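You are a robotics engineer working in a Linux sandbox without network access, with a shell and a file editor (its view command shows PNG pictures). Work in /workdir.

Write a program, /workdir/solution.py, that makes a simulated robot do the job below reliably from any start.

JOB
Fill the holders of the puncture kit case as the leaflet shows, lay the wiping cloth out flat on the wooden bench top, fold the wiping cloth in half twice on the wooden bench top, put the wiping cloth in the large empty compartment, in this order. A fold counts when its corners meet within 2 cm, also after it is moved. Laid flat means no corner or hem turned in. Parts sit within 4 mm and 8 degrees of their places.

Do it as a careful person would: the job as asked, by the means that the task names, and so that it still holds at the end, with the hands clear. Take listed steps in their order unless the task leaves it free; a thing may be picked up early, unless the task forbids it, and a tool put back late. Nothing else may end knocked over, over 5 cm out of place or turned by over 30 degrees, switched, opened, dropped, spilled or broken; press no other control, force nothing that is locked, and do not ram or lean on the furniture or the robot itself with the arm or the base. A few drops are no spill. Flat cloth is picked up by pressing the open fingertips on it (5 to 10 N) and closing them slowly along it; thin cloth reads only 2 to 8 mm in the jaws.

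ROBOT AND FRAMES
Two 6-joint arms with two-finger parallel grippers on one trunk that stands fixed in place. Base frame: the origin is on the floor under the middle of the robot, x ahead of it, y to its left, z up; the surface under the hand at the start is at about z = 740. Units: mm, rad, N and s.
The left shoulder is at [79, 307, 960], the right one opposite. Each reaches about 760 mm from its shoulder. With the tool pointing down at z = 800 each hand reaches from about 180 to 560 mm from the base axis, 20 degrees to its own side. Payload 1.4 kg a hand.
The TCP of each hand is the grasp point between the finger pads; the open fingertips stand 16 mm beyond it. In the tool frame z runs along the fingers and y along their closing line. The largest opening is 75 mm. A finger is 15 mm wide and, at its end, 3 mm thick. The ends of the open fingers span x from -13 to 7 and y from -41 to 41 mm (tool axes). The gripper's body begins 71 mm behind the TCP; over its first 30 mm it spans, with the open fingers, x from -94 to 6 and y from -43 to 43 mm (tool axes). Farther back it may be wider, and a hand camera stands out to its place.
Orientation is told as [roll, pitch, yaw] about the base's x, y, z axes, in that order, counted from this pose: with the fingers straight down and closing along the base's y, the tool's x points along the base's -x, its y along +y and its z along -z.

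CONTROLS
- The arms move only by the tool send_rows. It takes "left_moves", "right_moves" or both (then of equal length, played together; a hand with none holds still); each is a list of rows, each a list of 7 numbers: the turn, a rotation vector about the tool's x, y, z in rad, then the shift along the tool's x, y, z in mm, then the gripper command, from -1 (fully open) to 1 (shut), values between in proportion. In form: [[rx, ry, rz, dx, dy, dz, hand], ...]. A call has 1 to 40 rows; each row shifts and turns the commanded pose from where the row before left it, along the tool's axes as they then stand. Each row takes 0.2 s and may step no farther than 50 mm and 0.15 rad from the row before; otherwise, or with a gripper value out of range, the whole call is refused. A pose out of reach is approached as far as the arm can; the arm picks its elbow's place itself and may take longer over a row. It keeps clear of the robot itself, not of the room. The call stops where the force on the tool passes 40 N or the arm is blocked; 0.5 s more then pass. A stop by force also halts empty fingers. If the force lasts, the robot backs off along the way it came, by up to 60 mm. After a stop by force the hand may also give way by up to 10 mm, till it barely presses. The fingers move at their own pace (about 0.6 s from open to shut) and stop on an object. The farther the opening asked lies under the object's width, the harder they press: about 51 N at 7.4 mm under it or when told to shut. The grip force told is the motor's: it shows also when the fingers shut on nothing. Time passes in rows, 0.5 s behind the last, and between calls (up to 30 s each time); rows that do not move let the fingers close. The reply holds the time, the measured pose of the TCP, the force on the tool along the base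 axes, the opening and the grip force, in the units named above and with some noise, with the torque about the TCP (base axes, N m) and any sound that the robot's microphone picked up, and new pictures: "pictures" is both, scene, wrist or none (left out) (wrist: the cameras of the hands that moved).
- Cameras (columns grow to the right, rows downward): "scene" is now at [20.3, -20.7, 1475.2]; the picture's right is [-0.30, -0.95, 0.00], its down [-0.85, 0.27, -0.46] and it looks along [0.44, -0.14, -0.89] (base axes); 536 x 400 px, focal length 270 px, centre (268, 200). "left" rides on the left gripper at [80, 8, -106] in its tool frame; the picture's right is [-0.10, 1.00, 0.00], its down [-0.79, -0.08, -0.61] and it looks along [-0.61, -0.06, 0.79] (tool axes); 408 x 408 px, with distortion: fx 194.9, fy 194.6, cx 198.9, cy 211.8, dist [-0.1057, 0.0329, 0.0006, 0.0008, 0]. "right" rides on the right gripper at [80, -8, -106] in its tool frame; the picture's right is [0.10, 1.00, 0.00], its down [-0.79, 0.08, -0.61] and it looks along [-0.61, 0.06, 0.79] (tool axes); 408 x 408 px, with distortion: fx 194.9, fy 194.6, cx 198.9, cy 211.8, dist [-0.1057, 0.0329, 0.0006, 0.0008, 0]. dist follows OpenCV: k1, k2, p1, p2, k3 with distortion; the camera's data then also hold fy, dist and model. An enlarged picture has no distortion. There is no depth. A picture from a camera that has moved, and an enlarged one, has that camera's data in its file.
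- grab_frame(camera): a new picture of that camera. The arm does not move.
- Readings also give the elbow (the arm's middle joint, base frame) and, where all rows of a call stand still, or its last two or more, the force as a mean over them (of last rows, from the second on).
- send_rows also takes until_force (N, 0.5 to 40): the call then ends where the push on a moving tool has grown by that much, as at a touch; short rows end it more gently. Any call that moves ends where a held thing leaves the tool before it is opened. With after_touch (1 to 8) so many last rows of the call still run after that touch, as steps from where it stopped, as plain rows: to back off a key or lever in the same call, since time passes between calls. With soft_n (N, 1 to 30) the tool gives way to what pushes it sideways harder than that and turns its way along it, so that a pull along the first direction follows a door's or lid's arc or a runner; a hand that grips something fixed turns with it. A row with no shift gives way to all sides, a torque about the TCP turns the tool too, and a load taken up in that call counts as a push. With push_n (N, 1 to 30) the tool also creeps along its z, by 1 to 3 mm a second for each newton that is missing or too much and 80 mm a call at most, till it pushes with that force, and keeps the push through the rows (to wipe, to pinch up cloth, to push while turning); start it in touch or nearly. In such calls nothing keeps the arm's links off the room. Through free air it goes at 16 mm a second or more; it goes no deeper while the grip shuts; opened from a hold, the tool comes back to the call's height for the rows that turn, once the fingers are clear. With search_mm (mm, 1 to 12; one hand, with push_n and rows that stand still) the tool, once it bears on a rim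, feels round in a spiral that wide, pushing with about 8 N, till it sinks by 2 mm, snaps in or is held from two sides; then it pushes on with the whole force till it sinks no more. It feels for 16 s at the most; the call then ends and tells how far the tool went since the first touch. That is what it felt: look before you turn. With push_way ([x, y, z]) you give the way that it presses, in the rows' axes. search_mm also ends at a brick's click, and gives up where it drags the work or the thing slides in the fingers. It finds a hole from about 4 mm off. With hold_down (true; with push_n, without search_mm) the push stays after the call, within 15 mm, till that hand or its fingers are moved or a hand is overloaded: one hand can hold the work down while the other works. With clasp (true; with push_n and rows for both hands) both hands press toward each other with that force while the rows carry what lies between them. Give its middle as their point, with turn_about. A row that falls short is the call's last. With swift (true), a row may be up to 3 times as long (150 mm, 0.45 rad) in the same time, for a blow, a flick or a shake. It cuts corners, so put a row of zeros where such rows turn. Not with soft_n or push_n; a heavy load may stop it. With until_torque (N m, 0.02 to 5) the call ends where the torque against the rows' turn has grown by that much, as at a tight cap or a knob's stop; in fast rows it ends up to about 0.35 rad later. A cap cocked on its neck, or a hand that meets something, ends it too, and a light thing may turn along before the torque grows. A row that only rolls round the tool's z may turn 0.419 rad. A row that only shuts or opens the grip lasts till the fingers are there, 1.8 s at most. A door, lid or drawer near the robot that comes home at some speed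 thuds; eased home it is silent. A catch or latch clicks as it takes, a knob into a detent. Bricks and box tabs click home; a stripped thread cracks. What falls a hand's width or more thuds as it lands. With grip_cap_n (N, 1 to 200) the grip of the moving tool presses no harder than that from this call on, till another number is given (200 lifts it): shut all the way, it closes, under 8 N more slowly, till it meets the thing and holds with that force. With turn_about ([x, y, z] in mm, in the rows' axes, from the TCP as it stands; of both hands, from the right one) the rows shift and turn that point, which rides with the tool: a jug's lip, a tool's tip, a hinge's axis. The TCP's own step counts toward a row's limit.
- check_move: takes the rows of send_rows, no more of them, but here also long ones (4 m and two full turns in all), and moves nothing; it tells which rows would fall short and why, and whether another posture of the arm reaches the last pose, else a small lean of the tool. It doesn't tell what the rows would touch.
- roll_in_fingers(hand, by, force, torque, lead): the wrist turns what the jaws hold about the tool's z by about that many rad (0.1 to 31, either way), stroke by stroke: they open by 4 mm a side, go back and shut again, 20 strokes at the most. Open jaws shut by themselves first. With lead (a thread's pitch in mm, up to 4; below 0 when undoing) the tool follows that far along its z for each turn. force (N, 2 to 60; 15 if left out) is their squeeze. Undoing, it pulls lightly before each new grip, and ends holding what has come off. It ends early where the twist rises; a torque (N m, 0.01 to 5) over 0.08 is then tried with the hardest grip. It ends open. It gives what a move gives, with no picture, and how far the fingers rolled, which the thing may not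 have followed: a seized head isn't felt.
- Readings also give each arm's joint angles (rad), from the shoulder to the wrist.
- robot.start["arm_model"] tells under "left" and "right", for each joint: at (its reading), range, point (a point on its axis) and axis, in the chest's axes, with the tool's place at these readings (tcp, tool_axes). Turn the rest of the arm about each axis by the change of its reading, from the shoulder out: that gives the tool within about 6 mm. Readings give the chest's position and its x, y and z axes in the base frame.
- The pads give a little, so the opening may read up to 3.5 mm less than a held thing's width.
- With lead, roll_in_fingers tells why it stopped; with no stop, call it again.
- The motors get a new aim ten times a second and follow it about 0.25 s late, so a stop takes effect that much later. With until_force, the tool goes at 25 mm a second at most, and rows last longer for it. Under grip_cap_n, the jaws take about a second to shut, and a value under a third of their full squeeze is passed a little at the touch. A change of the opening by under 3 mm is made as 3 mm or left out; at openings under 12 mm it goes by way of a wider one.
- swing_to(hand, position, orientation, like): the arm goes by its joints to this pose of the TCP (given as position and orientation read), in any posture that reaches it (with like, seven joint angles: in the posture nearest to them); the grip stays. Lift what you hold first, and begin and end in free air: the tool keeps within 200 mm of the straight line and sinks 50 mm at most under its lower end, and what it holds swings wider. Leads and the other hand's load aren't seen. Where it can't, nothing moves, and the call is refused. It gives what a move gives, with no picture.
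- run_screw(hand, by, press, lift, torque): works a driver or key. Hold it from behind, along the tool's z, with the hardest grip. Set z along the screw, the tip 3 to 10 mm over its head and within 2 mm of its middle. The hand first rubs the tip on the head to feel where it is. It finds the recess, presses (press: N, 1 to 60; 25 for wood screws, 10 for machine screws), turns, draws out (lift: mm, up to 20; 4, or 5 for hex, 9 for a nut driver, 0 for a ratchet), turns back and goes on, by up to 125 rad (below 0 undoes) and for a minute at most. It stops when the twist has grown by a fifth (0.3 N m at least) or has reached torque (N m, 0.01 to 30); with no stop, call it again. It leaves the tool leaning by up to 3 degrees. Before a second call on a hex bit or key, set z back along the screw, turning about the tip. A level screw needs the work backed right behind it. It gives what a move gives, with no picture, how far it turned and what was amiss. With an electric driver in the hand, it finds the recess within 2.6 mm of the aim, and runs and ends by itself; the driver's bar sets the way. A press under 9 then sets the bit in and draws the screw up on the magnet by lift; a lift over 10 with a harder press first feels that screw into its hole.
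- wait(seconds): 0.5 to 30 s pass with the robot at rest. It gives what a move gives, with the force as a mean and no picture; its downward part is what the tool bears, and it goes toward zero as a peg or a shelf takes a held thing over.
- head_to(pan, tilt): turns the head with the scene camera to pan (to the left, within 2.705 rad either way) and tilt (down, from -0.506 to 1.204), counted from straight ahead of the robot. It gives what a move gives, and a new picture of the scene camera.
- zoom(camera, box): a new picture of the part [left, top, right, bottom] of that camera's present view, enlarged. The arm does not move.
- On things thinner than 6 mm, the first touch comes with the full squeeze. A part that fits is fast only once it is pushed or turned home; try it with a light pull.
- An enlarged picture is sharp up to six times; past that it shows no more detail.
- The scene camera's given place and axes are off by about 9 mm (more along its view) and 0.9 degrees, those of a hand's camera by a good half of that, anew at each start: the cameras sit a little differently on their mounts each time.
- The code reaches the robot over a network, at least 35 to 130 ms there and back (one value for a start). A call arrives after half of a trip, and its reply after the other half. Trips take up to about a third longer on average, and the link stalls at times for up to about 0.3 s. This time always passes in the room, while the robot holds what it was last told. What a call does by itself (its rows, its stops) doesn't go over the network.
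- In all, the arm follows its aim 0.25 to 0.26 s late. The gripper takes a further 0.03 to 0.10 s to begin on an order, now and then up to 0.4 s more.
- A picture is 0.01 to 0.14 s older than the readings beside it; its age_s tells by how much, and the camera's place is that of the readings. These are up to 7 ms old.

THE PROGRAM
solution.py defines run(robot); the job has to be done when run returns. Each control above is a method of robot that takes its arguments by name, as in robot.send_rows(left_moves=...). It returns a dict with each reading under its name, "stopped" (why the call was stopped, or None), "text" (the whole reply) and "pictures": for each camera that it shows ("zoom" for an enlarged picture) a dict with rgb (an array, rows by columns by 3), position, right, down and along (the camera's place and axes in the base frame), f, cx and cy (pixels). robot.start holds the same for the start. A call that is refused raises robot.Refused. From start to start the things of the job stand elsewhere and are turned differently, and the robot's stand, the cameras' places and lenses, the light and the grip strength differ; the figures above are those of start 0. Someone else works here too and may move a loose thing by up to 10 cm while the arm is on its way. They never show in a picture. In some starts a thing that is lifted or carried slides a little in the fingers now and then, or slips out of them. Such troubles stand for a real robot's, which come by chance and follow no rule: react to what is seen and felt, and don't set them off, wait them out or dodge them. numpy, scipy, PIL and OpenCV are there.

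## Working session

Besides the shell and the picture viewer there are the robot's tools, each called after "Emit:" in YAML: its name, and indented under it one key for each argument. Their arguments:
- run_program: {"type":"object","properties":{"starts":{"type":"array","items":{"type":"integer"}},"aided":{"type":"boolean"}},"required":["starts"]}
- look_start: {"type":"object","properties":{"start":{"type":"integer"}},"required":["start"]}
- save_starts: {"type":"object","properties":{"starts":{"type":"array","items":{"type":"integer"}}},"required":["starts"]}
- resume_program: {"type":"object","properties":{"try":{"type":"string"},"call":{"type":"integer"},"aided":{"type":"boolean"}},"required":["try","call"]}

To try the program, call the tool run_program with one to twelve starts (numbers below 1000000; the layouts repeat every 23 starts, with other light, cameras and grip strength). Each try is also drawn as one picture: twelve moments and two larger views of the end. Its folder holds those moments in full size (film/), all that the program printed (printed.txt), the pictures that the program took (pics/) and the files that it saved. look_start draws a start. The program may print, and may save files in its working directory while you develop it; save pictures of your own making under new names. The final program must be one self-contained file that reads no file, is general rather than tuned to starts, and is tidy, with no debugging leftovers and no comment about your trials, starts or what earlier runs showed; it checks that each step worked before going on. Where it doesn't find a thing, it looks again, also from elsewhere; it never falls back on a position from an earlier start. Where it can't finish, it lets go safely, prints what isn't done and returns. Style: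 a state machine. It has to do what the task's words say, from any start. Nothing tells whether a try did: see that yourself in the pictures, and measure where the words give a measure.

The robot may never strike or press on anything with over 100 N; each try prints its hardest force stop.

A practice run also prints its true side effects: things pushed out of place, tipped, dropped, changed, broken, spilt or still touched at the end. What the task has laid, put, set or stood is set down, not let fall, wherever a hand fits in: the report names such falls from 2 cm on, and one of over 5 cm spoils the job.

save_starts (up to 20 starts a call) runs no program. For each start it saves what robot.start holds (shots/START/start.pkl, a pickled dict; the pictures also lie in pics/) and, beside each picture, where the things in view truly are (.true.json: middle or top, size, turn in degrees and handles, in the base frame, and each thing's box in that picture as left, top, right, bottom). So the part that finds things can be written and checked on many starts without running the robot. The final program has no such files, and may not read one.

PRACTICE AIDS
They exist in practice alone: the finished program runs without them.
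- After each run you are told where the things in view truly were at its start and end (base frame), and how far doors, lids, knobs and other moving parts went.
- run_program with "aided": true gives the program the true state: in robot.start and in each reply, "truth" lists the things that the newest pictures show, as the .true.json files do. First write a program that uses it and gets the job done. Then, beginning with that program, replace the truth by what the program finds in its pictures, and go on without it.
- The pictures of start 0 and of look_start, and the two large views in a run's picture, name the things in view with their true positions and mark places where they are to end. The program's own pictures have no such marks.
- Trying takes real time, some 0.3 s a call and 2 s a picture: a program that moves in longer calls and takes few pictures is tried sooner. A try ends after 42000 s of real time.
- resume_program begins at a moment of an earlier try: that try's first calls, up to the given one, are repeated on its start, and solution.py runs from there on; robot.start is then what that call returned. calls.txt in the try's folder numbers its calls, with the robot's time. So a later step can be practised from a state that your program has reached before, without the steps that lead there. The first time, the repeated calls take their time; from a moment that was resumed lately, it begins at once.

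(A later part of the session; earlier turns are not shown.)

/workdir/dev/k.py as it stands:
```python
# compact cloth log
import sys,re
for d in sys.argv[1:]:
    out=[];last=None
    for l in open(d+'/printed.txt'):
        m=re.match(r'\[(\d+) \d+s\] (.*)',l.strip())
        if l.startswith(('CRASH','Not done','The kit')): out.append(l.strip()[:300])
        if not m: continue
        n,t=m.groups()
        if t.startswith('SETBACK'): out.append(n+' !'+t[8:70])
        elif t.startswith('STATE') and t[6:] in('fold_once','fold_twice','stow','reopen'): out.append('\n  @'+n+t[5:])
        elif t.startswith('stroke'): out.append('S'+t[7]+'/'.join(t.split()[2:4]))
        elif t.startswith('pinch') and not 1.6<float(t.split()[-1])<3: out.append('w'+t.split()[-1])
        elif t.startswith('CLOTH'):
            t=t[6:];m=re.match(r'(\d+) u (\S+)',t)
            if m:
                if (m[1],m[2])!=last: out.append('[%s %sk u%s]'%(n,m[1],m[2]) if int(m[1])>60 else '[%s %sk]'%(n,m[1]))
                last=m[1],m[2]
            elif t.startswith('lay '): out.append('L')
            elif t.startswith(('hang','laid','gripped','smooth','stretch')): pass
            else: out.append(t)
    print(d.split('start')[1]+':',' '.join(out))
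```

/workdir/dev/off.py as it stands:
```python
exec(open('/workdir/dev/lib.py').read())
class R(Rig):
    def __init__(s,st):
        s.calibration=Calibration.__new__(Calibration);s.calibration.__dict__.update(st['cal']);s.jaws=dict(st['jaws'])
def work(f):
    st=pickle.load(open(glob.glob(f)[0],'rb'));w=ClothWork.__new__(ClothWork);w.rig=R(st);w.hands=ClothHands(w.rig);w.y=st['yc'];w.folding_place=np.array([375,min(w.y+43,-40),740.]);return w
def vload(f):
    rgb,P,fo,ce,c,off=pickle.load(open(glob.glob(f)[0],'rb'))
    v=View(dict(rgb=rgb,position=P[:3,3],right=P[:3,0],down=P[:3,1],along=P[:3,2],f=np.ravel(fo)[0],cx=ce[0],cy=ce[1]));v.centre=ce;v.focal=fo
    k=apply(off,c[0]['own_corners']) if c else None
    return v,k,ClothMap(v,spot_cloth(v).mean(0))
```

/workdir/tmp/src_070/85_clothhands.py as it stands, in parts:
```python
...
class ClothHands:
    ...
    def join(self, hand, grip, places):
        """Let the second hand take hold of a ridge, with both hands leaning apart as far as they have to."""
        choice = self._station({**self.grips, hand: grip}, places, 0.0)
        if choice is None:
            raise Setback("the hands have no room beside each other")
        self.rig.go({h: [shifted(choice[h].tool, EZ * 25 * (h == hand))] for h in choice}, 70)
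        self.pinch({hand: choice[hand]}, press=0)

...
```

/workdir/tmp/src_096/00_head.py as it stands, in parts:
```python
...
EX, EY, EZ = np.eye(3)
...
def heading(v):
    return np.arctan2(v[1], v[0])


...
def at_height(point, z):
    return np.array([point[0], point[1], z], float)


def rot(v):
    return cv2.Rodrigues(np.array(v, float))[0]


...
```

Emit:
run_program:
  starts: [70,71,74,75,78,79,80,82,83,88,89,90]
  aided: true

```text
start 70: the program ran to its end; ended at 353 s after 267 calls; force stops 0; side effects: none; picture: runs/097_start70/film.png
truly, at the start (base frame, mm): puncture kit case middle [389.0, -122.0, 751.0], turned 118.0 degrees; tyre lever middle [337.0, 268.0, 755.0], turned -74.0 degrees; tyre lever middle [330.0, 153.0, 755.0], turned -90.0 degrees; gas cartridge middle [330.0, 197.0, 760.0], turned -90.0 degrees; gas cartridge middle [330.0, 107.0, 760.0], turned -90.0 degrees; patch tin middle [200.0, 114.0, 760.0], turned -90.0 degrees; spoke key middle [200.0, 184.0, 757.0], turned -90.0 degrees; glue bottle middle [225.0, 242.0, 775.0], turned -52.0 degrees; wiping cloth middle [610.0, 237.0, 761.0], its own corners [[646.0, 266.0, 741.0], [678.0, 196.0, 741.0], [530.0, 184.0, 741.0], [574.0, 355.0, 741.0]], 32% lying open; wooden bench top top [540.0, -250.0, 740.0], turned -90.0 degrees; large empty compartment top [304.0, -167.0, 744.0], turned 118.0 degrees; puncture parts board middle [270.0, 175.0, 746.0], turned -90.0 degrees
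truly, at the end (base frame, mm): puncture kit case middle [384.0, -141.0, 751.0], turned 120.0 degrees; tyre lever middle [337.0, 268.0, 755.0], turned -74.0 degrees; tyre lever middle [330.0, 153.0, 755.0], turned -90.0 degrees; gas cartridge middle [330.0, 197.0, 760.0], turned -90.0 degrees; gas cartridge middle [330.0, 107.0, 760.0], turned -90.0 degrees; patch tin middle [200.0, 114.0, 760.0], turned -90.0 degrees; spoke key middle [200.0, 184.0, 757.0], turned -90.0 degrees; glue bottle middle [225.0, 242.0, 775.0], turned -52.0 degrees; wiping cloth middle [290.0, -177.0, 748.0], its own corners [[303.0, -82.0, 747.0], [297.0, -92.0, 757.0], [316.0, -98.0, 761.0], [305.0, -83.0, 745.0]], 26% lying open; wooden bench top top [540.0, -250.0, 740.0], turned -90.0 degrees; large empty compartment top [301.0, -189.0, 744.0], turned 120.0 degrees; puncture parts board middle [270.0, 175.0, 746.0], turned -90.0 degrees

start 71: the program ran to its end; ended at 347 s after 247 calls; force stops 0; side effects: none; picture: runs/097_start71/film.png
truly, at the start (base frame, mm): puncture kit case middle [339.0, -52.0, 751.0], turned -91.0 degrees; tyre lever middle [395.0, 105.0, 755.0], turned -90.0 degrees; tyre lever middle [330.0, 153.0, 755.0], turned -90.0 degrees; gas cartridge middle [330.0, 197.0, 760.0], turned -90.0 degrees; gas cartridge middle [284.0, 100.0, 760.0], turned -61.0 degrees; patch tin middle [349.0, 258.0, 760.0], turned -45.0 degrees; spoke key middle [248.0, 238.0, 757.0], turned 10.0 degrees; glue bottle middle [182.0, 129.0, 775.0], turned -170.0 degrees; wiping cloth middle [555.0, 296.0, 757.0], its own corners [[578.0, 324.0, 744.0], [626.0, 273.0, 741.0], [494.0, 244.0, 741.0], [462.0, 387.0, 739.0]], 27% lying open; wooden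 bench top top [540.0, -250.0, 740.0], turned -90.0 degrees; large empty compartment top [435.0, -54.0, 744.0], turned -91.0 degrees; puncture parts board middle [270.0, 175.0, 746.0], turned -90.0 degrees
truly, at the end (base frame, mm): puncture kit case middle [348.0, -58.0, 751.0], turned -92.0 degrees; tyre lever middle [395.0, 105.0, 755.0], turned -90.0 degrees; tyre lever middle [330.0, 153.0, 755.0], turned -90.0 degrees; gas cartridge middle [330.0, 197.0, 760.0], turned -90.0 degrees; gas cartridge middle [284.0, 100.0, 760.0], turned -61.0 degrees; patch tin middle [349.0, 258.0, 760.0], turned -45.0 degrees; spoke key middle [248.0, 238.0, 757.0], turned 10.0 degrees; glue bottle middle [182.0, 129.0, 775.0], turned -170.0 degrees; wiping cloth middle [436.0, -66.0, 748.0], its own corners [[498.0, 5.0, 748.0], [485.0, -2.0, 758.0], [499.0, -18.0, 760.0], [498.0, 4.0, 747.0]], 26% lying open; wooden bench top top [540.0, -250.0, 740.0], turned -90.0 degrees; large empty compartment top [444.0, -62.0, 744.0], turned -92.0 degrees; puncture parts board middle [270.0, 175.0, 746.0], turned -90.0 degrees

start 74: the program ran to its end; ended at 304 s after 235 calls; force stops 0; side effects: none; picture: runs/097_start74/film.png
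truly, at the start (base frame, mm): puncture kit case middle [438.0, -147.0, 751.0], turned -87.0 degrees; tyre lever middle [327.0, 201.0, 755.0], turned -78.0 degrees; tyre lever middle [369.0, 103.0, 755.0], turned -94.0 degrees; gas cartridge middle [371.0, 147.0, 760.0], turned -94.0 degrees; gas cartridge middle [366.0, 57.0, 760.0], turned -94.0 degrees; patch tin middle [254.0, 51.0, 760.0], turned -81.0 degrees; spoke key middle [264.0, 117.0, 757.0], turned 52.0 degrees; glue bottle middle [227.0, 219.0, 775.0], turned 13.0 degrees; wiping cloth middle [609.0, 244.0, 756.0], its own corners [[634.0, 284.0, 741.0], [673.0, 223.0, 741.0], [537.0, 170.0, 741.0], [514.0, 338.0, 734.0]], 28% lying open; wooden bench top top [590.0, -300.0, 740.0], turned -90.0 degrees; large empty compartment top [533.0, -142.0, 744.0], turned -87.0 degrees; puncture parts board middle [310.0, 129.0, 746.0], turned -94.0 degrees
truly, at the end (base frame, mm): puncture kit case middle [440.0, -145.0, 751.0], turned -88.0 degrees; tyre lever middle [327.0, 201.0, 755.0], turned -78.0 degrees; tyre lever middle [369.0, 103.0, 755.0], turned -94.0 degrees; gas cartridge middle [371.0, 147.0, 760.0], turned -94.0 degrees; gas cartridge middle [366.0, 57.0, 760.0], turned -94.0 degrees; patch tin middle [254.0, 51.0, 760.0], turned -81.0 degrees; spoke key middle [264.0, 117.0, 757.0], turned 52.0 degrees; glue bottle middle [227.0, 219.0, 775.0], turned 13.0 degrees; wiping cloth middle [524.0, -134.0, 748.0], its own corners [[574.0, -52.0, 748.0], [568.0, -58.0, 758.0], [578.0, -67.0, 754.0], [574.0, -55.0, 745.0]], 26% lying open; wooden bench top top [590.0, -300.0, 740.0], turned -90.0 degrees; large empty compartment top [536.0, -141.0, 744.0], turned -88.0 degrees; puncture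 parts board middle [310.0, 129.0, 746.0], turned -94.0 degrees

start 75: the program ran to its end; ended at 324 s after 233 calls; force stops 0; side effects: none; picture: runs/097_start75/film.png
truly, at the start (base frame, mm): puncture kit case middle [453.0, -196.0, 751.0], turned -105.0 degrees; tyre lever middle [475.0, 170.0, 754.0], turned -110.0 degrees; tyre lever middle [439.0, 48.0, 755.0], turned -89.0 degrees; gas cartridge middle [438.0, 92.0, 760.0], turned -89.0 degrees; gas cartridge middle [484.0, -6.0, 760.0], turned -105.0 degrees; patch tin middle [310.0, 6.0, 760.0], turned -89.0 degrees; spoke key middle [308.0, 76.0, 757.0], turned -89.0 degrees; glue bottle middle [342.0, 152.0, 775.0], turned -35.0 degrees; wiping cloth middle [689.0, 132.0, 756.0], its own corners [[745.0, 161.0, 741.0], [758.0, 89.0, 741.0], [627.0, 53.0, 743.0], [675.0, 258.0, 741.0]], 32% lying open; large empty compartment top [546.0, -220.0, 744.0], turned -105.0 degrees; torch middle [489.0, 644.0, 970.0], turned 1.0 degrees; puncture parts board middle [378.0, 69.0, 746.0], turned -89.0 degrees
truly, at the end (base frame, mm): puncture kit case middle [452.0, -192.0, 751.0], turned -104.0 degrees; tyre lever middle [475.0, 170.0, 754.0], turned -110.0 degrees; tyre lever middle [439.0, 48.0, 755.0], turned -89.0 degrees; gas cartridge middle [438.0, 92.0, 760.0], turned -89.0 degrees; gas cartridge middle [484.0, -6.0, 760.0], turned -105.0 degrees; patch tin middle [310.0, 6.0, 760.0], turned -89.0 degrees; spoke key middle [308.0, 76.0, 757.0], turned -89.0 degrees; glue bottle middle [342.0, 152.0, 775.0], turned -35.0 degrees; wiping cloth middle [541.0, -211.0, 748.0], its own corners [[614.0, -152.0, 748.0], [610.0, -155.0, 756.0], [616.0, -169.0,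 754.0], [617.0, -158.0, 745.0]], 26% lying open; wooden bench top top [640.0, -350.0, 740.0], turned -90.0 degrees; large empty compartment top [545.0, -215.0, 744.0], turned -104.0 degrees

start 78: the program ran to its end; ended at 299 s after 221 calls; force stops 0; side effects: none; picture: runs/097_start78/film.png
truly, at the start (base frame, mm): puncture kit case middle [404.0, -262.0, 751.0], turned -75.0 degrees; tyre lever middle [338.0, 110.0, 755.0], turned -113.0 degrees; tyre lever middle [380.0, 3.0, 755.0], turned -90.0 degrees; gas cartridge middle [520.0, 53.0, 751.0], turned -37.0 degrees; gas cartridge middle [355.0, -43.0, 760.0], turned 90.0 degrees; patch tin middle [266.0, -28.0, 760.0], turned -91.0 degrees; spoke key middle [451.0, -41.0, 755.0], turned -16.0 degrees; glue bottle middle [238.0, 167.0, 753.0], turned 0.0 degrees; wiping cloth middle [643.0, 116.0, 757.0], its own corners [[665.0, 154.0, 741.0], [726.0, 106.0, 741.0], [583.0, 24.0, 742.0], [556.0, 221.0, 741.0]], 31% lying open; large empty compartment top [497.0, -237.0, 744.0], turned -75.0 degrees; torch middle [439.0, 594.0, 970.0], turned 1.0 degrees; puncture parts board middle [320.0, 25.0, 746.0], turned -90.0 degrees
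truly, at the end (base frame, mm): puncture kit case middle [402.0, -265.0, 751.0], turned -75.0 degrees; tyre lever middle [338.0, 110.0, 755.0], turned -113.0 degrees; tyre lever middle [380.0, 3.0, 755.0], turned -90.0 degrees; gas cartridge middle [474.0, 87.0, 751.0], turned -36.0 degrees; gas cartridge middle [355.0, -43.0, 760.0], turned 90.0 degrees; patch tin middle [266.0, -28.0, 760.0], turned -91.0 degrees; spoke key middle [451.0, -41.0, 755.0], turned -16.0 degrees; glue bottle middle [238.0, 167.0, 753.0], turned 0.0 degrees; wiping cloth middle [489.0, -241.0, 748.0], its own corners [[532.0, -155.0, 748.0], [523.0, -158.0, 750.0], [526.0, -163.0, 753.0], [532.0, -158.0, 745.0]], 26% lying open; wooden bench top top [590.0, -400.0, 740.0], turned -90.0 degrees; large empty compartment top [495.0, -241.0, 744.0], turned -75.0 degrees

start 79: the program ran to its end; ended at 430 s after 318 calls; force stops 0; side effects: none; picture: runs/097_start79/film.png
truly, at the start (base frame, mm): puncture kit case middle [348.0, -202.0, 751.0], turned 79.0 degrees; tyre lever middle [309.0, 177.0, 754.0], turned -63.0 degrees; tyre lever middle [321.0, 52.0, 755.0], turned -96.0 degrees; gas cartridge middle [326.0, 95.0, 760.0], turned -96.0 degrees; gas cartridge middle [316.0, 6.0, 760.0], turned -96.0 degrees; patch tin middle [188.0, 27.0, 760.0], turned -96.0 degrees; spoke key middle [212.0, 110.0, 757.0], turned 169.0 degrees; glue bottle middle [182.0, 177.0, 775.0], turned 125.0 degrees; wiping cloth middle [583.0, 184.0, 760.0], its own corners [[623.0, 199.0, 741.0], [648.0, 104.0, 741.0], [474.0, 149.0, 743.0], [558.0, 297.0, 716.0]], 27% lying open; wooden bench top top [540.0, -350.0, 740.0], turned -90.0 degrees; large empty compartment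 top [254.0, -184.0, 744.0], turned 79.0 degrees; puncture parts board middle [264.0, 80.0, 746.0], turned -96.0 degrees
truly, at the end (base frame, mm): puncture kit case middle [362.0, -202.0, 751.0], turned 77.0 degrees; tyre lever middle [309.0, 177.0, 754.0], turned -63.0 degrees; tyre lever middle [321.0, 52.0, 755.0], turned -96.0 degrees; gas cartridge middle [326.0, 95.0, 760.0], turned -96.0 degrees; gas cartridge middle [316.0, 6.0, 760.0], turned -96.0 degrees; patch tin middle [188.0, 27.0, 760.0], turned -96.0 degrees; spoke key middle [212.0, 110.0, 757.0], turned 169.0 degrees; glue bottle middle [182.0, 177.0, 775.0], turned 125.0 degrees; wiping cloth middle [265.0, -173.0, 748.0], its own corners [[340.0, -118.0, 747.0], [334.0, -114.0, 749.0], [338.0, -126.0, 752.0], [340.0, -119.0, 745.0]], 26% lying open; wooden bench top top [540.0, -350.0, 740.0], turned -90.0 degrees; large empty compartment top [268.0, -181.0, 744.0], turned 77.0 degrees

start 80: the program ran to its end; ended at 1378 s after 955 calls; force stops 0; side effects: none; picture: runs/097_start80/film.png
truly, at the start (base frame, mm): puncture kit case middle [453.0, -28.0, 751.0], turned -99.0 degrees; tyre lever middle [367.0, 325.0, 754.0], turned -34.0 degrees; tyre lever middle [385.0, 202.0, 755.0], turned -93.0 degrees; gas cartridge middle [387.0, 245.0, 760.0], turned -93.0 degrees; gas cartridge middle [383.0, 155.0, 760.0], turned -93.0 degrees; patch tin middle [268.0, 177.0, 760.0], turned 42.0 degrees; spoke key middle [289.0, 240.0, 757.0], turned 93.0 degrees; glue bottle middle [291.0, 293.0, 775.0], turned -9.0 degrees; wiping cloth middle [601.0, 311.0, 757.0], its own corners [[632.0, 347.0, 745.0], [666.0, 295.0, 741.0], [518.0, 282.0, 741.0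], [532.0, 416.0, 741.0]], 28% lying open; wooden bench top top [590.0, -200.0, 740.0], turned -90.0 degrees; large empty compartment top [547.0, -44.0, 744.0], turned -99.0 degrees; puncture parts board middle [326.0, 226.0, 746.0], turned -93.0 degrees
truly, at the end (base frame, mm): puncture kit case middle [401.0, -434.0, 751.0], turned -99.0 degrees; tyre lever middle [367.0, 325.0, 754.0], turned -34.0 degrees; tyre lever middle [385.0, 202.0, 755.0], turned -93.0 degrees; gas cartridge middle [387.0, 245.0, 760.0], turned -93.0 degrees; gas cartridge middle [383.0, 155.0, 760.0], turned -93.0 degrees; patch tin middle [268.0, 177.0, 760.0], turned 42.0 degrees; spoke key middle [289.0, 240.0, 757.0], turned 93.0 degrees; glue bottle middle [291.0, 293.0, 775.0], turned -9.0 degrees; wiping cloth middle [485.0, -35.0, 745.0], its own corners [[554.0, 90.0, 744.0], [352.0, -61.0, 750.0], [566.0, -187.0, 741.0], [562.0, 87.0, 743.0]], 57% lying open; wooden bench top top [590.0, -200.0, 740.0], turned -90.0 degrees; large empty compartment top [496.0, -449.0, 744.0], turned -99.0 degrees; puncture parts board middle [326.0, 226.0, 746.0], turned -93.0 degrees

start 82: the program ran to its end; ended at 301 s after 215 calls; force stops 0; side effects: none; picture: runs/097_start82/film.png
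truly, at the start (base frame, mm): puncture kit case middle [459.0, -105.0, 751.0], turned -79.0 degrees; tyre lever middle [478.0, 270.0, 755.0], turned 139.0 degrees; tyre lever middle [447.0, 151.0, 755.0], turned -80.0 degrees; gas cartridge middle [439.0, 194.0, 760.0], turned -80.0 degrees; gas cartridge middle [454.0, 105.0, 760.0], turned -80.0 degrees; patch tin middle [352.0, 98.0, 760.0], turned -52.0 degrees; spoke key middle [321.0, 170.0, 757.0], turned -160.0 degrees; glue bottle middle [317.0, 236.0, 775.0], turned -124.0 degrees; wiping cloth middle [710.0, 244.0, 755.0], its own corners [[736.0, 271.0, 747.0], [775.0, 217.0, 741.0], [625.0, 151.0, 741.0], [617.0, 343.0, 741.0]], 32% lying open; wooden bench top top [640.0, -250.0, 740.0], turned -90.0 degrees; large empty compartment top [553.0, -87.0, 744.0], turned -79.0 degrees; puncture parts board middle [384.0, 162.0, 746.0], turned -80.0 degrees
truly, at the end (base frame, mm): puncture kit case middle [449.0, -109.0, 751.0], turned -78.0 degrees; tyre lever middle [478.0, 270.0, 755.0], turned 139.0 degrees; tyre lever middle [447.0, 151.0, 755.0], turned -80.0 degrees; gas cartridge middle [439.0, 194.0, 760.0], turned -80.0 degrees; gas cartridge middle [454.0, 105.0, 760.0], turned -80.0 degrees; patch tin middle [352.0, 98.0, 760.0], turned -52.0 degrees; spoke key middle [321.0, 170.0, 757.0], turned -160.0 degrees; glue bottle middle [317.0, 236.0, 775.0], turned -124.0 degrees; wiping cloth middle [532.0, -93.0, 749.0], its own corners [[588.0, -11.0, 747.0], [579.0, -25.0, 754.0], [584.0, -26.0, 755.0], [587.0, -15.0, 745.0]], 26% lying open; wooden bench top top [640.0, -250.0, 740.0], turned -90.0 degrees; large empty compartment top [542.0, -89.0, 744.0], turned -78.0 degrees; puncture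 parts board middle [384.0, 162.0, 746.0], turned -80.0 degrees

start 83: the program ran to its end; ended at 1672 s after 1006 calls; force stops 0; side effects: none; picture: runs/097_start83/film.png
truly, at the start (base frame, mm): puncture kit case middle [474.0, -106.0, 751.0], turned -79.0 degrees; tyre lever middle [464.0, 243.0, 755.0], turned -94.0 degrees; tyre lever middle [458.0, 154.0, 755.0], turned -94.0 degrees; gas cartridge middle [427.0, 200.0, 760.0], turned 79.0 degrees; gas cartridge middle [455.0, 108.0, 760.0], turned -94.0 degrees; patch tin middle [362.0, 126.0, 760.0], turned 83.0 degrees; spoke key middle [330.0, 193.0, 757.0], turned -94.0 degrees; glue bottle middle [318.0, 270.0, 775.0], turned 12.0 degrees; wiping cloth middle [653.0, 198.0, 759.0], its own corners [[687.0, 237.0, 744.0], [715.0, 177.0, 741.0], [569.0, 144.0, 741.0], [565.0, 292.0, 741.0]], 27% lying open; wooden bench top top [640.0, -250.0, 740.0], turned -90.0 degrees; large empty compartment top [568.0, -87.0, 744.0], turned -79.0 degrees; torch middle [489.0, 744.0, 970.0], turned 1.0 degrees; puncture parts board middle [399.0, 179.0, 746.0], turned -94.0 degrees
truly, at the end (base frame, mm): puncture kit case middle [402.0, -502.0, 751.0], turned -77.0 degrees; tyre lever middle [464.0, 243.0, 755.0], turned -94.0 degrees; tyre lever middle [458.0, 154.0, 755.0], turned -94.0 degrees; gas cartridge middle [427.0, 200.0, 760.0], turned 79.0 degrees; gas cartridge middle [455.0, 108.0, 760.0], turned -94.0 degrees; patch tin middle [362.0, 126.0, 760.0], turned 83.0 degrees; spoke key middle [330.0, 193.0, 757.0], turned -94.0 degrees; glue bottle middle [318.0, 270.0, 775.0], turned 12.0 degrees; wiping cloth middle [318.0, -109.0, 746.0], its own corners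 [[337.0, 17.0, 742.0], [407.0, -180.0, 741.0], [377.0, -249.0, 741.0], [369.0, 19.0, 741.0]], 44% lying open; wooden bench top top [640.0, -250.0, 740.0], turned -90.0 degrees; large empty compartment top [496.0, -481.0, 744.0], turned -77.0 degrees; puncture parts board middle [399.0, 179.0, 746.0], turned -94.0 degrees

start 88: the program ran to its end; ended at 267 s after 201 calls; force stops 0; side effects: none; picture: runs/097_start88/film.png
truly, at the start (base frame, mm): puncture kit case middle [405.0, -140.0, 751.0], turned -102.0 degrees; tyre lever middle [398.0, 185.0, 755.0], turned -89.0 degrees; tyre lever middle [399.0, 95.0, 755.0], turned -89.0 degrees; gas cartridge middle [398.0, 139.0, 760.0], turned -89.0 degrees; gas cartridge middle [399.0, 49.0, 760.0], turned -89.0 degrees; patch tin middle [279.0, 52.0, 760.0], turned 15.0 degrees; spoke key middle [268.0, 125.0, 757.0], turned -89.0 degrees; glue bottle middle [298.0, 195.0, 775.0], turned -83.0 degrees; wiping cloth middle [598.0, 155.0, 759.0], its own corners [[633.0, 175.0, 741.0], [656.0, 104.0, 741.0], [521.0, 88.0, 744.0], [564.0, 282.0, 741.0]], 30% lying open; large empty compartment top [499.0, -160.0, 744.0], turned -102.0 degrees; torch middle [439.0, 694.0, 970.0], turned 1.0 degrees; puncture parts board middle [339.0, 117.0, 746.0], turned -89.0 degrees
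truly, at the end (base frame, mm): puncture kit case middle [411.0, -142.0, 751.0], turned -103.0 degrees; tyre lever middle [398.0, 185.0, 755.0], turned -89.0 degrees; tyre lever middle [399.0, 95.0, 755.0], turned -89.0 degrees; gas cartridge middle [398.0, 139.0, 760.0], turned -89.0 degrees; gas cartridge middle [399.0, 49.0, 760.0], turned -89.0 degrees; patch tin middle [279.0, 52.0, 760.0], turned 15.0 degrees; spoke key middle [268.0, 125.0, 757.0], turned -89.0 degrees; glue bottle middle [298.0, 195.0, 775.0], turned -83.0 degrees; wiping cloth middle [495.0, -158.0, 748.0], its own corners [[572.0, -97.0, 748.0], [555.0, -104.0, 757.0], [563.0, -110.0, 754.0], [571.0, -100.0, 745.0]], 26% lying open; wooden bench top top [590.0, -300.0, 740.0], turned -90.0 degrees; large empty compartment top [504.0, -164.0, 744.0], turned -103.0 degrees; puncture parts board middle [339.0, 117.0, 746.0], turned -89.0 degrees

start 89: the program ran to its end; ended at 312 s after 221 calls; force stops 0; side effects: none; picture: runs/097_start89/film.png
truly, at the start (base frame, mm): puncture kit case middle [338.0, -192.0, 751.0], turned -77.0 degrees; tyre lever middle [321.0, 177.0, 754.0], turned 158.0 degrees; tyre lever middle [251.0, 43.0, 755.0], turned -3.0 degrees; gas cartridge middle [320.0, 98.0, 760.0], turned -88.0 degrees; gas cartridge middle [358.0, 24.0, 760.0], turned 68.0 degrees; patch tin middle [193.0, 10.0, 760.0], turned -88.0 degrees; spoke key middle [245.0, 138.0, 757.0], turned -81.0 degrees; glue bottle middle [196.0, 158.0, 775.0], turned 34.0 degrees; wiping cloth middle [505.0, 158.0, 756.0], its own corners [[556.0, 178.0, 741.0], [587.0, 119.0, 741.0], [395.0, 121.0, 742.0], [466.0, 283.0, 741.0]], 30% lying open; wooden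 bench top top [540.0, -350.0, 740.0], turned -90.0 degrees; large empty compartment top [431.0, -170.0, 744.0], turned -77.0 degrees; puncture parts board middle [260.0, 74.0, 746.0], turned -88.0 degrees
truly, at the end (base frame, mm): puncture kit case middle [341.0, -200.0, 751.0], turned -78.0 degrees; tyre lever middle [321.0, 177.0, 754.0], turned 158.0 degrees; tyre lever middle [251.0, 43.0, 755.0], turned -3.0 degrees; gas cartridge middle [320.0, 98.0, 760.0], turned -88.0 degrees; gas cartridge middle [358.0, 24.0, 760.0], turned 68.0 degrees; patch tin middle [193.0, 10.0, 760.0], turned -88.0 degrees; spoke key middle [245.0, 138.0, 757.0], turned -81.0 degrees; glue bottle middle [196.0, 158.0, 775.0], turned 34.0 degrees; wiping cloth middle [427.0, -178.0, 748.0], its own corners [[469.0, -91.0, 747.0], [461.0, -96.0, 750.0], [470.0, -103.0, 751.0], [470.0, -94.0, 745.0]], 26% lying open; wooden bench top top [540.0, -350.0, 740.0], turned -90.0 degrees; large empty compartment top [435.0, -180.0, 744.0], turned -78.0 degrees

start 90: the program ran to its end; ended at 1773 s after 1072 calls; force stops 0; side effects: none; picture: runs/097_start90/film.png
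truly, at the start (base frame, mm): puncture kit case middle [356.0, -215.0, 751.0], turned -87.0 degrees; tyre lever middle [309.0, 179.0, 754.0], turned 17.0 degrees; tyre lever middle [309.0, 54.0, 755.0], turned -95.0 degrees; gas cartridge middle [313.0, 97.0, 760.0], turned -95.0 degrees; gas cartridge middle [338.0, 3.0, 760.0], turned -101.0 degrees; patch tin middle [177.0, 26.0, 760.0], turned -95.0 degrees; spoke key middle [198.0, 103.0, 757.0], turned 41.0 degrees; glue bottle middle [225.0, 152.0, 775.0], turned -173.0 degrees; wiping cloth middle [576.0, 206.0, 759.0], its own corners [[622.0, 229.0, 741.0], [639.0, 157.0, 741.0], [488.0, 156.0, 744.0], [541.0, 276.0, 692.0]], 26% lying open; wooden bench top top [540.0, -350.0, 740.0], turned -90.0 degrees; large empty compartment top [452.0, -210.0, 744.0], turned -87.0 degrees; puncture parts board middle [251.0, 80.0, 746.0], turned -95.0 degrees
truly, at the end (base frame, mm): puncture kit case middle [403.0, -583.0, 751.0], turned -87.0 degrees; tyre lever middle [309.0, 179.0, 754.0], turned 17.0 degrees; tyre lever middle [309.0, 54.0, 755.0], turned -95.0 degrees; gas cartridge middle [313.0, 97.0, 760.0], turned -95.0 degrees; gas cartridge middle [338.0, 3.0, 760.0], turned -101.0 degrees; patch tin middle [177.0, 26.0, 760.0], turned -95.0 degrees; spoke key middle [198.0, 103.0, 757.0], turned 41.0 degrees; glue bottle middle [225.0, 152.0, 775.0], turned -173.0 degrees; wiping cloth middle [304.0, -205.0, 745.0], its own corners [[332.0, -57.0, 742.0], [344.0, -333.0, 748.0], [333.0, -357.0, 741.0], [387.0, -95.0, 741.0]], 47% lying open; wooden bench top top [540.0, -350.0, 740.0], turned -90.0 degrees; large empty compartment top [498.0, -578.0, 744.0], turned -87.0 degrees
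```

```bash
cd /workdir && python3 dev/k.py runs/097* | cut -c1-420 | awk '/^[0-9]+:/{n=0} {n++; if(n<=5) print}'
```

```text
70: [65 25k] Sl7/9 [79 42k] Sr9/9 [94 45k] Sr6/6 [108 62k u6.2] Sb2/2 [130 73k u1.3] Sb2/2 [151 74k u1.3] Sl2/2 [165 74k u1.5] Sr2/2 [179 74k u1.2] 
  @179 fold_once [210 37k] pairs -1 -6 -4|-1 -2 -4 sides 135 275 141 272 
  @210 fold_twice pairs -1 -6 -4|-1 -2 -4 held 8 17 down gap 16 2 2 3|-7 0 13|2 -2 17|3 -1 1 [228 19k] gap 16 2 3 3|-6 0 13|2 -2 17|3 0 1 sides 143 132 141 133 
  @228 stow gap 16 2 3 3|-6 0 13|2 -2 17|3 0 1 w8.1 gap 24 -2 7 7|-8 -3 17|11 -9 21|0 5 5 sides 134 145 138 137 in 89 6 -12 2 Not done: filling the holders.
71: [57 21k] Sl8/9 [71 50k] Sr9/9 [85 52k] Sr6/6 [99 56k] Sb2/2 [119 67k u4.1] Sb2/2 [144 73k u1.4] Sr2/2 [159 75k u1.1] 
  @159 fold_once [191 37k] pairs -1 -3 -3|-2 -1 -2 sides 131 276 143 268 
  @191 fold_twice [194 37k] pairs -1 -3 -3|-2 -1 -2 held -2 15 down gap 17 3 4 4|-8 -1 13|4 -5 17|1 3 2 [209 19k] gap 17 3 4 4|-8 -2 13|5 -6 16|1 3 2 sides 143 134 148 133 
  @209 stow gap 17 3 4 4|-8 -2 13|5 -6 16|1 3 2 w3.0 [228 18k] gap 26 3 8 8|-10 0 18|4 -16 20|3 7 7 sides 108 153 159 131 in 86 -9 -3 0 [246 19k] Not done: filling the holders.
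74: [57 20k] Sl7/9 [71 43k] Sr9/9 [85 47k] Sr6/6 [101 58k] Sb2/2 [121 73k u1.5] Sb2/2 [145 74k u0.7] 
  @145 fold_once [178 37k] pairs -1 -8 -1|-2 -4 -4 sides 134 278 140 270 
  @178 fold_twice pairs -1 -8 -1|-2 -4 -4 held 6 14 down gap 13 1 3 4|-3 -1 10|1 1 14|0 -3 1 [196 19k] gap 13 1 3 4|-3 -1 11|1 1 14|0 -3 1 sides 144 133 142 132 
  @196 stow gap 13 1 3 4|-3 -1 11|1 1 14|0 -3 1 w8.2 [215 18k] gap 16 1 6 8|-5 1 18|4 -9 13|1 3 5 sides 163 88 137 175 in 93 -13 9 0 [234 19k] Not done: filling the holders.
75: [57 25k] Sl3/9 [72 40k] Sr9/9 [86 50k] Sr6/6 [100 59k] Sb2/2 [120 68k u3.8] Sb2/2 [141 75k u0.7] 
  @141 fold_once [144 75k u0.6] [174 37k] pairs -2 -6 -1|5 -6 -4 sides 132 280 140 274 
  @174 fold_twice pairs -2 -6 -1|5 -6 -4 held 5 13 down gap 12 -2 2 3|-3 0 9|1 2 12|3 -4 1 [192 19k] gap 13 -2 2 3|-2 0 9|2 1 13|3 -4 1 sides 144 136 141 133 
  @192 stow gap 13 -2 2 3|-2 0 9|2 1 13|3 -4 1 w3.4 [213 17k] gap 19 0 7 8|-3 4 16|1 -11 14|3 0 5 sides 185 68 113 197 in 84 -6 2 0 [232 19k] Not done: filling the holders.
78: [57 23k] Sr9/9 [71 49k] Sr6/6 [86 58k] Sb2/2 [110 72k u1.9] Sb2/2 [131 74k u0.6] 
  @131 fold_once [165 37k] pairs 0 -3 -3|-1 -6 -4 sides 134 278 141 269 
  @165 fold_twice pairs 0 -3 -3|-1 -6 -4 held 6 14 down gap 7 2 3 4|-3 0 5|0 0 7|1 -3 1 [183 19k] gap 7 2 3 4|-3 0 5|0 0 7|1 -3 1 sides 144 135 139 136 
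  @183 stow gap 7 2 3 4|-3 0 5|0 0 7|1 -3 1 [202 16k] gap 10 3 4 8|-6 0 10|-1 -5 13|3 1 5 sides 127 111 127 121 in 86 -9 0 0 [220 19k] Not done: filling the holders.
79: [73 23k] Sr9/9 [88 60k] Sr6/6 [102 64k u5.4] Sb2/2 [124 75k u0.7] 
  @124 fold_once [127 75k u0.8] [157 38k] pairs 2 -8 -3|-1 -1 -4 sides 135 277 143 273 
  @157 reopen [166 39k] Sr6/6 L [212 72k u1.8] Sr2/2 [226 75k u0.9] 
  @226 fold_once [261 37k] pairs 1 -5 -7|1 -2 -1 sides 131 273 142 280 
  @261 fold_twice pairs 1 -5 -7|1 -2 -1 held 7 17 down gap 8 0 -1 3|-4 3 4|1 1 5|2 -4 1 [279 19k] gap 9 0 0 3|-4 3 5|1 1 5|2 -3 1 sides 146 133 139 135 
80: [57 23k] Sl8/9 [71 46k] Sr9/9 [87 47k] Sr6/6 [103 58k] Sb2/2 [126 70k u2.8] Sb2/2 [147 75k u1.1] 
  @147 fold_once [150 75k u1.2] [179 37k] pairs -2 -3 -1|-2 0 -3 sides 133 276 142 271 
  @179 reopen [188 38k] Sr6/6 L w3.4 w4.8 [233 33k] Sr6/6 [250 37k] L [280 41k] L [309 61k u4.2] Sr6/6 Sr2/2 [340 65k u3.6] Sb2/2 [360 66k u3.5] Sr2/2 Sr2/2 L [417 73k u1.0] 
  @417 fold_once [451 37k] pairs -1 -5 3|1 -5 1 sides 122 282 145 278 
  @451 reopen [460 38k] Sr6/6 L w3.4 [503 39k] Sr6/6 [517 40k] L [547 44k] Sr6/6 [562 46k] L w8.0 [591 43k] Sr6/6 [605 45k] L w4.2 [635 40k] Sr6/6 [651 45k] L w3.8 [681 42k] Sr6/6 [698 43k] L w4.0 [726 42k] Sr6/6 [742 44k] L w7.0 [771 43k] Sr6/6 [785 45k] L w8.4 [814 40k] Sr6/6 [831 44k] L w8.2 [861 39k] Sr6/6 [879 45k] L w7.4 [908 44k] Sr6/6 [922 45k] L w5.8 [954 1k] Not done: filling the holders; laying the cloth f
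82: [57 26k] Sl6/9 [71 59k] Sr9/9 [87 63k u4.8] Sr6/6 [105 69k u3.5] Sb2/2 [126 74k u0.6] 
  @126 fold_once [158 37k] pairs -2 -7 -2|-3 -3 -2 sides 133 279 142 264 
  @158 fold_twice pairs -2 -7 -2|-3 -3 -2 held 16 2 down gap 10 0 4 3|-2 -2 8|4 -1 10|-1 -1 1 [176 19k] gap 10 1 4 3|-2 -1 8|3 -2 11|-1 -1 1 sides 144 133 142 134 
  @176 stow gap 10 1 4 3|-2 -1 8|3 -2 11|-1 -1 1 w4.2 [195 19k] gap 18 4 8 7|-5 -6 14|-1 -7 15|3 4 5 sides 142 113 143 162 in 86 -12 0 0 [214 19k] Not done: filling the holders.
83: [57 21k] Sl5/9 [71 41k] Sr9/9 [85 43k] Sr6/6 [103 55k] Sb2/2 [123 69k u2.3] Sb2/2 [143 71k u2.0] Sb2/2 [164 72k u1.8] Sr2/2 [178 72k u1.6] Sl2/2 [192 73k u1.9] Sr2/2 [205 74k u2.6] L L L [234 71k u1.5] Sr2/2 [248 74k u1.1] 
  @248 fold_once [281 38k] pairs -1 -9 -1|-2 -3 -3 sides 136 275 143 274 
  @281 reopen [290 39k] Sr6/6 L w3.8 w3.5 [335 33k] L w3.5 w5.0 [365 33k] L w3.5 w5.8 [394 34k] L w3.0 w4.2 L w3.5 w3.0 [455 34k] Sr6/6 [469 35k] L w3.5 [498 34k] L w8.0 w3.5 [526 29k] L w3.5 w3.0 [555 28k] Sr6/6 [569 31k] L w3.5 w3.0 [599 31k] L w3.0 [631 32k] L w3.0 [660 27k] L w3.5 [690 33k] Sr6/6 [704 34k] L [733 36k] L [762 40k] L [792 62k u4.0] Sr6/6 [806 73k u1.0] 
  @806 fold_once [809 73k u1.1] [837 35k] pairs 1 -10 8|4 -18 -2 sides 126 289 127 268 
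  @837 reopen [846 35k] Sr6/6 [860 36k] L [889 33k] L w7.5 [918 31k] L w8.2 [946 31k] Sr6/6 [960 32k] L w3.0 [992 30k] Sr6/6 CRASH IndexError('tuple index out of range') [('run', 2943), ('run', 2684), ('trace_end', 2897), ('trace_cloth', 2843), ('unevenness', 1038), ('__get__', 1025), ('sides', 1027), ('__get__', 1025), ('outline', 971)]
88: [57 24k] Sr9/9 [72 46k] Sr6/6 [87 63k u6.0] Sb2/2 [112 74k u1.2] 
  @112 fold_once [115 74k u1.1] [144 37k] pairs -2 -9 -1|-1 -4 -4 sides 135 280 140 263 
  @144 fold_twice pairs -2 -9 -1|-1 -4 -4 held 4 12 down gap 15 3 3 4|-5 -3 12|0 1 16|2 -2 1 [162 19k] gap 15 3 4 4|-5 -3 12|0 1 16|2 -1 1 sides 145 132 139 135 
  @162 stow gap 15 3 4 4|-5 -3 12|0 1 16|2 -1 1 w4.0 [182 17k] gap 20 7 6 8|-10 -2 17|-3 -7 14|6 2 5 sides 165 80 128 189 in 92 -12 4 0 [200 19k] Not done: filling the holders.
89: [57 22k] Sr9/9 [72 45k] Sr6/6 [86 57k] Sb2/2 [107 73k u1.6] Sb2/2 [132 74k u0.7] 
  @132 fold_once [135 74k u0.6] [165 37k] pairs 1 -6 -2|-2 -4 -3 sides 134 279 140 266 
  @165 fold_twice pairs 1 -6 -2|-2 -4 -3 held 6 14 down gap 7 2 2 3|-5 -1 5|1 1 6|1 -2 1 [183 19k] gap 7 2 2 3|-5 -1 4|1 1 6|1 -3 1 sides 144 135 138 134 
  @183 stow gap 7 2 2 3|-5 -1 4|1 1 6|1 -3 1 w3.1 [202 18k] gap 12 2 5 7|-6 0 10|2 -7 11|3 2 5 sides 129 124 137 143 in 86 -7 3 0 [220 19k] Not done: filling the holders.
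90: [57 20k] Sr9/9 [71 59k] Sr6/6 [86 61k u6.0] Sb2/2 [106 75k u1.0] 
  @106 fold_once [138 37k] pairs -2 -7 -2|-1 -2 -4 sides 135 278 141 268 
  @138 reopen [147 38k] Sr6/6 L w3.8 [192 32k] Sr6/6 [206 37k] L w3.5 w3.1 [240 31k] L w3.5 w3.5 [269 34k] L w3.1 [298 32k] L w3.5 [328 29k] Sr6/6 [342 35k] L [371 33k] L L [434 31k] L [463 32k] L w4.2 L w0.0 w3.8 [533 30k] Sr6/6 [547 37k] L [576 33k] Sr6/6 [593 41k] L [622 34k] Sr6/6 [636 48k] L [665 68k u2.3] 
  @665 fold_once [697 35k] pairs 25 1 -3|24 5 0 sides 147 272 119 277 
  @697 reopen [706 37k] Sr6/6 [721 38k] L w3.1 [753 32k] Sr6/6 [769 34k] L [799 35k] L [829 36k] Sr6/6 [843 57k] Sb2/2 [864 55k] Sb2/2 [887 56k] L w0.0 w3.5 [927 59k] Sr6/6 [943 73k u1.0] 
```

```bash
cd /workdir && cat > dev/g.py <<'E'
# corner offsets of the top layers (1, 2) against the bottom ones, in the packet's frame: before and after the stow
exec(open('dev/off.py').read())
import re
def rel(f):
    rgb,P,fo,ce,c,off=pickle.load(open(f,'rb'))
    if not c: return None
    k=np.array(c[0]['own_corners'],float);m=np.array(c[0]['centre'],float)
    return k,m
for d in sys.argv[1:]:
    st=sorted(glob.glob(d+'/*_jstow.pkl'))
    n=int(st[0].split('/')[-1][:4]) if st else 0
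    fs=[f for f in sorted(glob.glob(d+'/*_v.pkl')) if int(f.split('/')[-1][:4])>=n]
    R=[r for r in map(rel,fs) if r is not None]
    if len(R)<2: continue
    out=[]
    for k,m in (R[0],R[-1]):
        b=(k[0]+k[3])/2;yaw=heading(b-m)-np.pi/4;q=(k-at_height(b,k[:,2].min()))@rot(EZ*yaw)
        out.append('gap %2d '%np.linalg.norm(k[:,None]-k,axis=-1).max()+'|'.join('%3d %3d %2d'%tuple(p) for p in np.round(q[:3]))+' yaw %3d'%np.degrees(yaw))
    w=re.findall(r'pinch right \S+ \S+ (\S+)',open(d+'/printed.txt').read())
    print(d[5:],'  ->  '.join(out),'w',w[-1:])
E
python3 dev/g.py runs/09[0127]* 2>&1 | tail -42
```

```text
090_start23 gap  9  -1   2  2|  1  -5  5|  3  -4  8 yaw   1  ->  gap 13  -1   2  3| -2  -5  9| -1 -10  9 yaw  91 w ['2.9']
090_start26 gap 35  16  -6  1| -8  10  0| -2  -8  7 yaw   0  ->  gap 38  15  -8  1|-21   8  1|-15  -9  7 yaw  71 w ['4.0']
090_start27 gap 30  11  -3  3|  5 -10 11| 10 -17  7 yaw   5  ->  gap 33   5  -5 10| -9 -18 14| -2 -27  9 yaw  77 w ['2.6']
090_start30 gap 13   1   2  2|  2   0  8|  6   2 11 yaw   0  ->  gap 16   0   2  3| -6  -4 15| -2 -13  8 yaw  80 w ['7.9']
090_start31 gap 15  -1   2  2| -9   3  9| -8   4 11 yaw  -1  ->  gap 16  -1   2  1|-13   1 10| -9  -7  7 yaw  88 w ['8.1']
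090_start33 gap 10  -1   1  2| -5   2  5| -1   4  8 yaw   0  ->  gap 12  -1   1  2| -9   2  6| -8  -2  7 yaw -14 w ['8.4']
090_start35 gap 32  10  -3  1|  3  -7 11| 16 -14  7 yaw   7  ->  gap 34   8  -4  3| -2 -11 12| 10 -25  6 yaw 102 w ['6.5']
090_start38 gap 192   0 -57  4|-39 -131  0|-163 -23  2 yaw  45  ->  gap 380  94 -72  1|-76 -279  0|-284 -117  0 yaw  45 w ['2.0']
090_start39 gap 14   1   2  2|  9   2  8|  9   3 10 yaw   0  ->  gap 11  -1   2  4| -1   0 11| -1  -5  9 yaw  82 w ['7.7']
090_start40 gap 31   0   0  2| -5 -27  0| 22 -16  9 yaw  10  ->  gap 25  -1   0  3|  7 -14  7|  8 -23  5 yaw  78 w ['2.9']
091_start26 gap  8   0   3  2| -4  -3  4| -2  -3  5 yaw  -2  ->  gap 17   0   2  2| -8  -3  4| -9 -12  8 yaw  69 w ['4.3']
091_start27 gap  9  -1   1  2|  4  -3  6|  6  -2  8 yaw   0  ->  gap 14  -1   1  0|-13  -4  5|-11  -7  5 yaw  76 w ['3.6']
091_start32 gap 10   0   3  2| -1   3  4|  1   4  8 yaw  -2  ->  gap  8  -1   2  4| -3   4  4|  1  -1  6 yaw  80 w ['8.2']
091_start35 gap 16   0   1  2| -4  -3 11|  3   0 16 yaw  -2  ->  gap 11  -1   1  3| -8  -5  4|  0  -8  9 yaw  89 w ['7.6']
091_start36 gap 12   0   4  2| -2   0  6|  1   5  9 yaw  -2  ->  gap 13  -1   3  4| -4  -2  8|  0 -10  2 yaw  82 w ['8.1']
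091_start38 gap 16   0   1  1|  5   2  9|  7   5 13 yaw  -1  ->  gap 14   0   0  2| -5  -5 12|  2 -10  9 yaw  68 w ['7.5']
091_start40 gap 10   0   2  1| -3   1  3|  1   6  6 yaw  -3  ->  gap 10  -1   1  1| -8   3  2| -6  -5  7 yaw  77 w ['8.6']
091_start41 gap 10   0   1  2| -5   1  9|  2  -1 10 yaw  -1  ->  gap 14   0   0  3| -9  -1 11| -5  -7  8 yaw   5 w ['7.8']
091_start43 gap 11  -1   2  2|  0  -8  4|  5  -6  6 yaw  -1  ->  gap 10  -1   1  5| -1  -6  0|  1  -8  1 yaw  81 w ['3.5']
091_start44 gap 14  -5   4  2| -1  -2  9|  3   2 13 yaw  -1  ->  gap 15  -4   4  2| -7  -3 11| -2  -6 10 yaw  80 w ['8.5']
092_start46 gap 10   0   0  2| -3  -1  7|  3  -4  9 yaw  -1  ->  gap 13   0   0  2| -4  -1  8|  1 -11  8 yaw  26 w ['8.7']
092_start47 gap 27   0   1  2|-25   1 12| -3   2 14 yaw  -5  ->  gap 30   0   0  2|-29   2 12| -7  -9 14 yaw  47 w ['8.2']
092_start49 gap  7   0   1  2| -5   1  4| -4  -1  5 yaw  -3  ->  gap 15   0   1  3|-10  -8  4| -9 -11  6 yaw  -1 w ['3.3']
092_start50 gap 26   0   1  3| 17 -18  3| 18 -18  5 yaw   2  ->  gap 42  -1   0 13| 17 -20  7| 19 -35  0 yaw  29 w ['7.7']
092_start53 gap 11   1   3  2|  2   0  7|  3   3 10 yaw  -2  ->  gap 15   0   2  3| -3  -5 14|  0 -12  8 yaw   7 w ['7.4']
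092_start54 gap 12  -3   5  3| -1  -1  7|  0   2 10 yaw   0  ->  gap 19  -4   4  3| -5  -5 12| -2 -14  9 yaw  18 w ['4.6']
092_start58 gap 57   0   0  3|-31 -37  2|  5   9  4 yaw  -2  ->  gap 53  -1   1  3|-36 -36  2|  2   1  6 yaw  22 w ['3.3']
092_start61 gap 18   0   1  1|  2  -1 11|  8   3 16 yaw   0  ->  gap 19   0   0  2| -5  -5 12|  6 -18  6 yaw  -1 w ['7.6']
092_start62 gap 12   2   3  2|  0   5 10|  6   0  9 yaw   0  ->  gap 17   0   1  3| -5  -2 15|  5 -11  4 yaw  14 w ['7.8']
092_start66 gap 203   0 -69  0|-14 -134  0|-159  -9  1 yaw  40  ->  gap 376 -91 100  0|-237 -83 12|-92 -276 15 yaw -41 w ['9.4']
097_start70 gap 16   0   1  2| -9  -2 12| -1  -4 16 yaw  -1  ->  gap 24  -1   1  2|-11  -3 12|  0 -20 16 yaw  36 w ['8.1']
097_start71 gap 17   1   0  2|-10  -5 11|  3 -10 14 yaw   1  ->  gap 25   0   0  1|-13  -6 11|  0 -23 13 yaw   3 w ['3.0']
097_start74 gap 13   0   3  3| -3  -1 10|  0   1 13 yaw   0  ->  gap 16   0   1  3| -7  -3 13|  1 -14  9 yaw  13 w ['8.2']
097_start75 gap 13  -2   3  2| -2   1  8|  2   2 12 yaw   2  ->  gap 18  -2   3  3| -5  -1 11|  2 -14  9 yaw  -8 w ['3.4']
097_start78 gap  7   1   3  3| -5   0  4| -1   0  6 yaw  -1  ->  gap 11   0   1  3| -9   1  5| -8  -4  8 yaw  18 w ['2.9']
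097_start79 gap  9  -1   1  2| -5   4  4|  0   2  4 yaw  -2  ->  gap 13   0   0  2| -7   4  4| -1  -8  7 yaw  -8 w ['8.0']
097_start80 gap 180  -5 -61  4|-33 -116  0|-118   6  0 yaw  60  ->  gap 277  -4   2  3|-237 -94  9|-61 -269  0 yaw  14 w ['2.2']
097_start82 gap 10   1   3  2| -2  -3  7|  3  -3 10 yaw  -2  ->  gap 18   1   2  2|-10 -10  9| -6 -12 10 yaw  10 w ['4.2']
097_start83 gap 189  -2 -67  3|-46 -116  0|-133   6  0 yaw  67  ->  gap 268 -12   7  2|-59 -191  0|-118 -239  0 yaw  27 w ['3.0']
097_start88 gap 15   0   3  3| -7  -5 11| -2  -1 15 yaw  -3  ->  gap 20   0   2  3|-16  -8 12| -7 -12  9 yaw  -7 w ['4.0']
097_start89 gap  7   0   3  2| -6  -1  3| -1   1  5 yaw  -1  ->  gap 12   0   2  2| -9  -1  5| -3 -10  6 yaw  18 w ['3.1']
097_start90 gap 161  17 -44 49|-14 -111 49|-133 -18 52 yaw  38  ->  gap 269   8   0  2|-98 -248  1|-118 -239  1 yaw  19 w ['3.5']
```

```bash
cd /workdir && ls runs/097_start71 | grep jpg | tr '\n' ' '; cat dev/mont.py dev/tops.py; sed -n 1,200p dev/debug.py | grep -n "def " 
```

```text
0057_top.jpg 0064_hand.jpg 0066_hand.jpg 0071_top.jpg 0078_hand.jpg 0080_hand.jpg 0085_top.jpg 0092_hand.jpg 0094_hand.jpg 0099_top.jpg 0109_hand.jpg 0110_hand.jpg 0112_hand.jpg 0113_hand.jpg 0119_top.jpg 0134_hand.jpg 0135_hand.jpg 0137_hand.jpg 0138_hand.jpg 0144_top.jpg 0152_hand.jpg 0154_hand.jpg 0159_top.jpg 0162_top.jpg 0173_hand.jpg 0174_hand.jpg 0180_hand.jpg 0181_hand.jpg 0186_hand.jpg 0191_top.jpg 0194_top.jpg 0197_hand.jpg 0204_hand.jpg 0209_top.jpg 0212_top.jpg 0219_hand.jpg 0225_hand.jpg 0228_top.jpg 0246_top.jpg import sys,cv2,numpy as np,glob
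# mont.py size cols crop files...
size,cols=int(sys.argv[1]),int(sys.argv[2]);crop=eval(sys.argv[3]);ims=[]
for f in sys.argv[4:]:
    im=cv2.imread(f)
    if crop: im=im[crop[1]:crop[3],crop[0]:crop[2]]
    im=cv2.resize(im,(size,size),interpolation=cv2.INTER_CUBIC)
    t=f.split('start')[-1].replace('/pics','')[:-4]
    cv2.putText(im,t,(3,14),0,0.45,(0,0,0),3);cv2.putText(im,t,(3,14),0,0.45,(0,255,255),1);ims.append(im)
while len(ims)%cols: ims.append(0*ims[0])
cv2.imwrite('tmp/m.png',np.vstack([np.hstack(ims[i:i+cols]) for i in range(0,len(ims),cols)]))
import sys,glob,cv2,os
sys.path.insert(0,'/workdir/dev');from montage import montage
# tops.py pattern size cols dirs...
pat,size,cols=sys.argv[1],int(sys.argv[2]),int(sys.argv[3]);fs=[]
if os.path.exists('/workdir/tmp/m.png'): os.remove('/workdir/tmp/m.png')
for d in sys.argv[4:]: fs+=sorted(sum([glob.glob(f'{d}/{p}.jpg') for p in pat.split(',')],[]))
def fit(i): k=size/max(i.shape[:2]);return cv2.resize(i,None,fx=k,fy=k,interpolation=cv2.INTER_AREA if k<1 else cv2.INTER_CUBIC)
montage([fit(cv2.imread(f)) for f in fs],'/workdir/tmp/m.png',cols,1,[f.split('start')[1][:-4] for f in fs])
6:def trace(*a, level=1):
8:def dump(name, obj):
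10:def snap(name, rgb):
12:def thing(n):
14:def true_cloth(tag=''):
20:    def __init__(s, robot):
22:    def __getattr__(s, k):
24:        def g(**a):
34:def _tc():
37:def true_near(p):
40:def trace_cloth(m):
46:def trace_map(m,p):
48:def trace_hand(rig,h,T=None):
52:def trace_hang(rig):
62:def trace_fit(tag,v,kind,T):
64:def trace_case(v,T):
66:def true_part(kind,k):
71:def trace_seat(f,tag,case,target):
77:    def persistent_id(s,o):
83:    def persistent_load(s,i): return s.robot if i=='robot' else None if i=='big' else KINDS[int(i[1:])] if i[0]=='K' else globals()[i[1:]]
84:def trace_state(job,state):
95:def trace_end(job):
99:def tc(rig,tag,cam='right'):
102:def gaps(k):
106:def trace_wide(rig,h):
108:def trace_views(rig,tag,h='right'):
113:def trace_swing(w,cloth,start):
121:    def carry(s,sts,speed=100.0):
```

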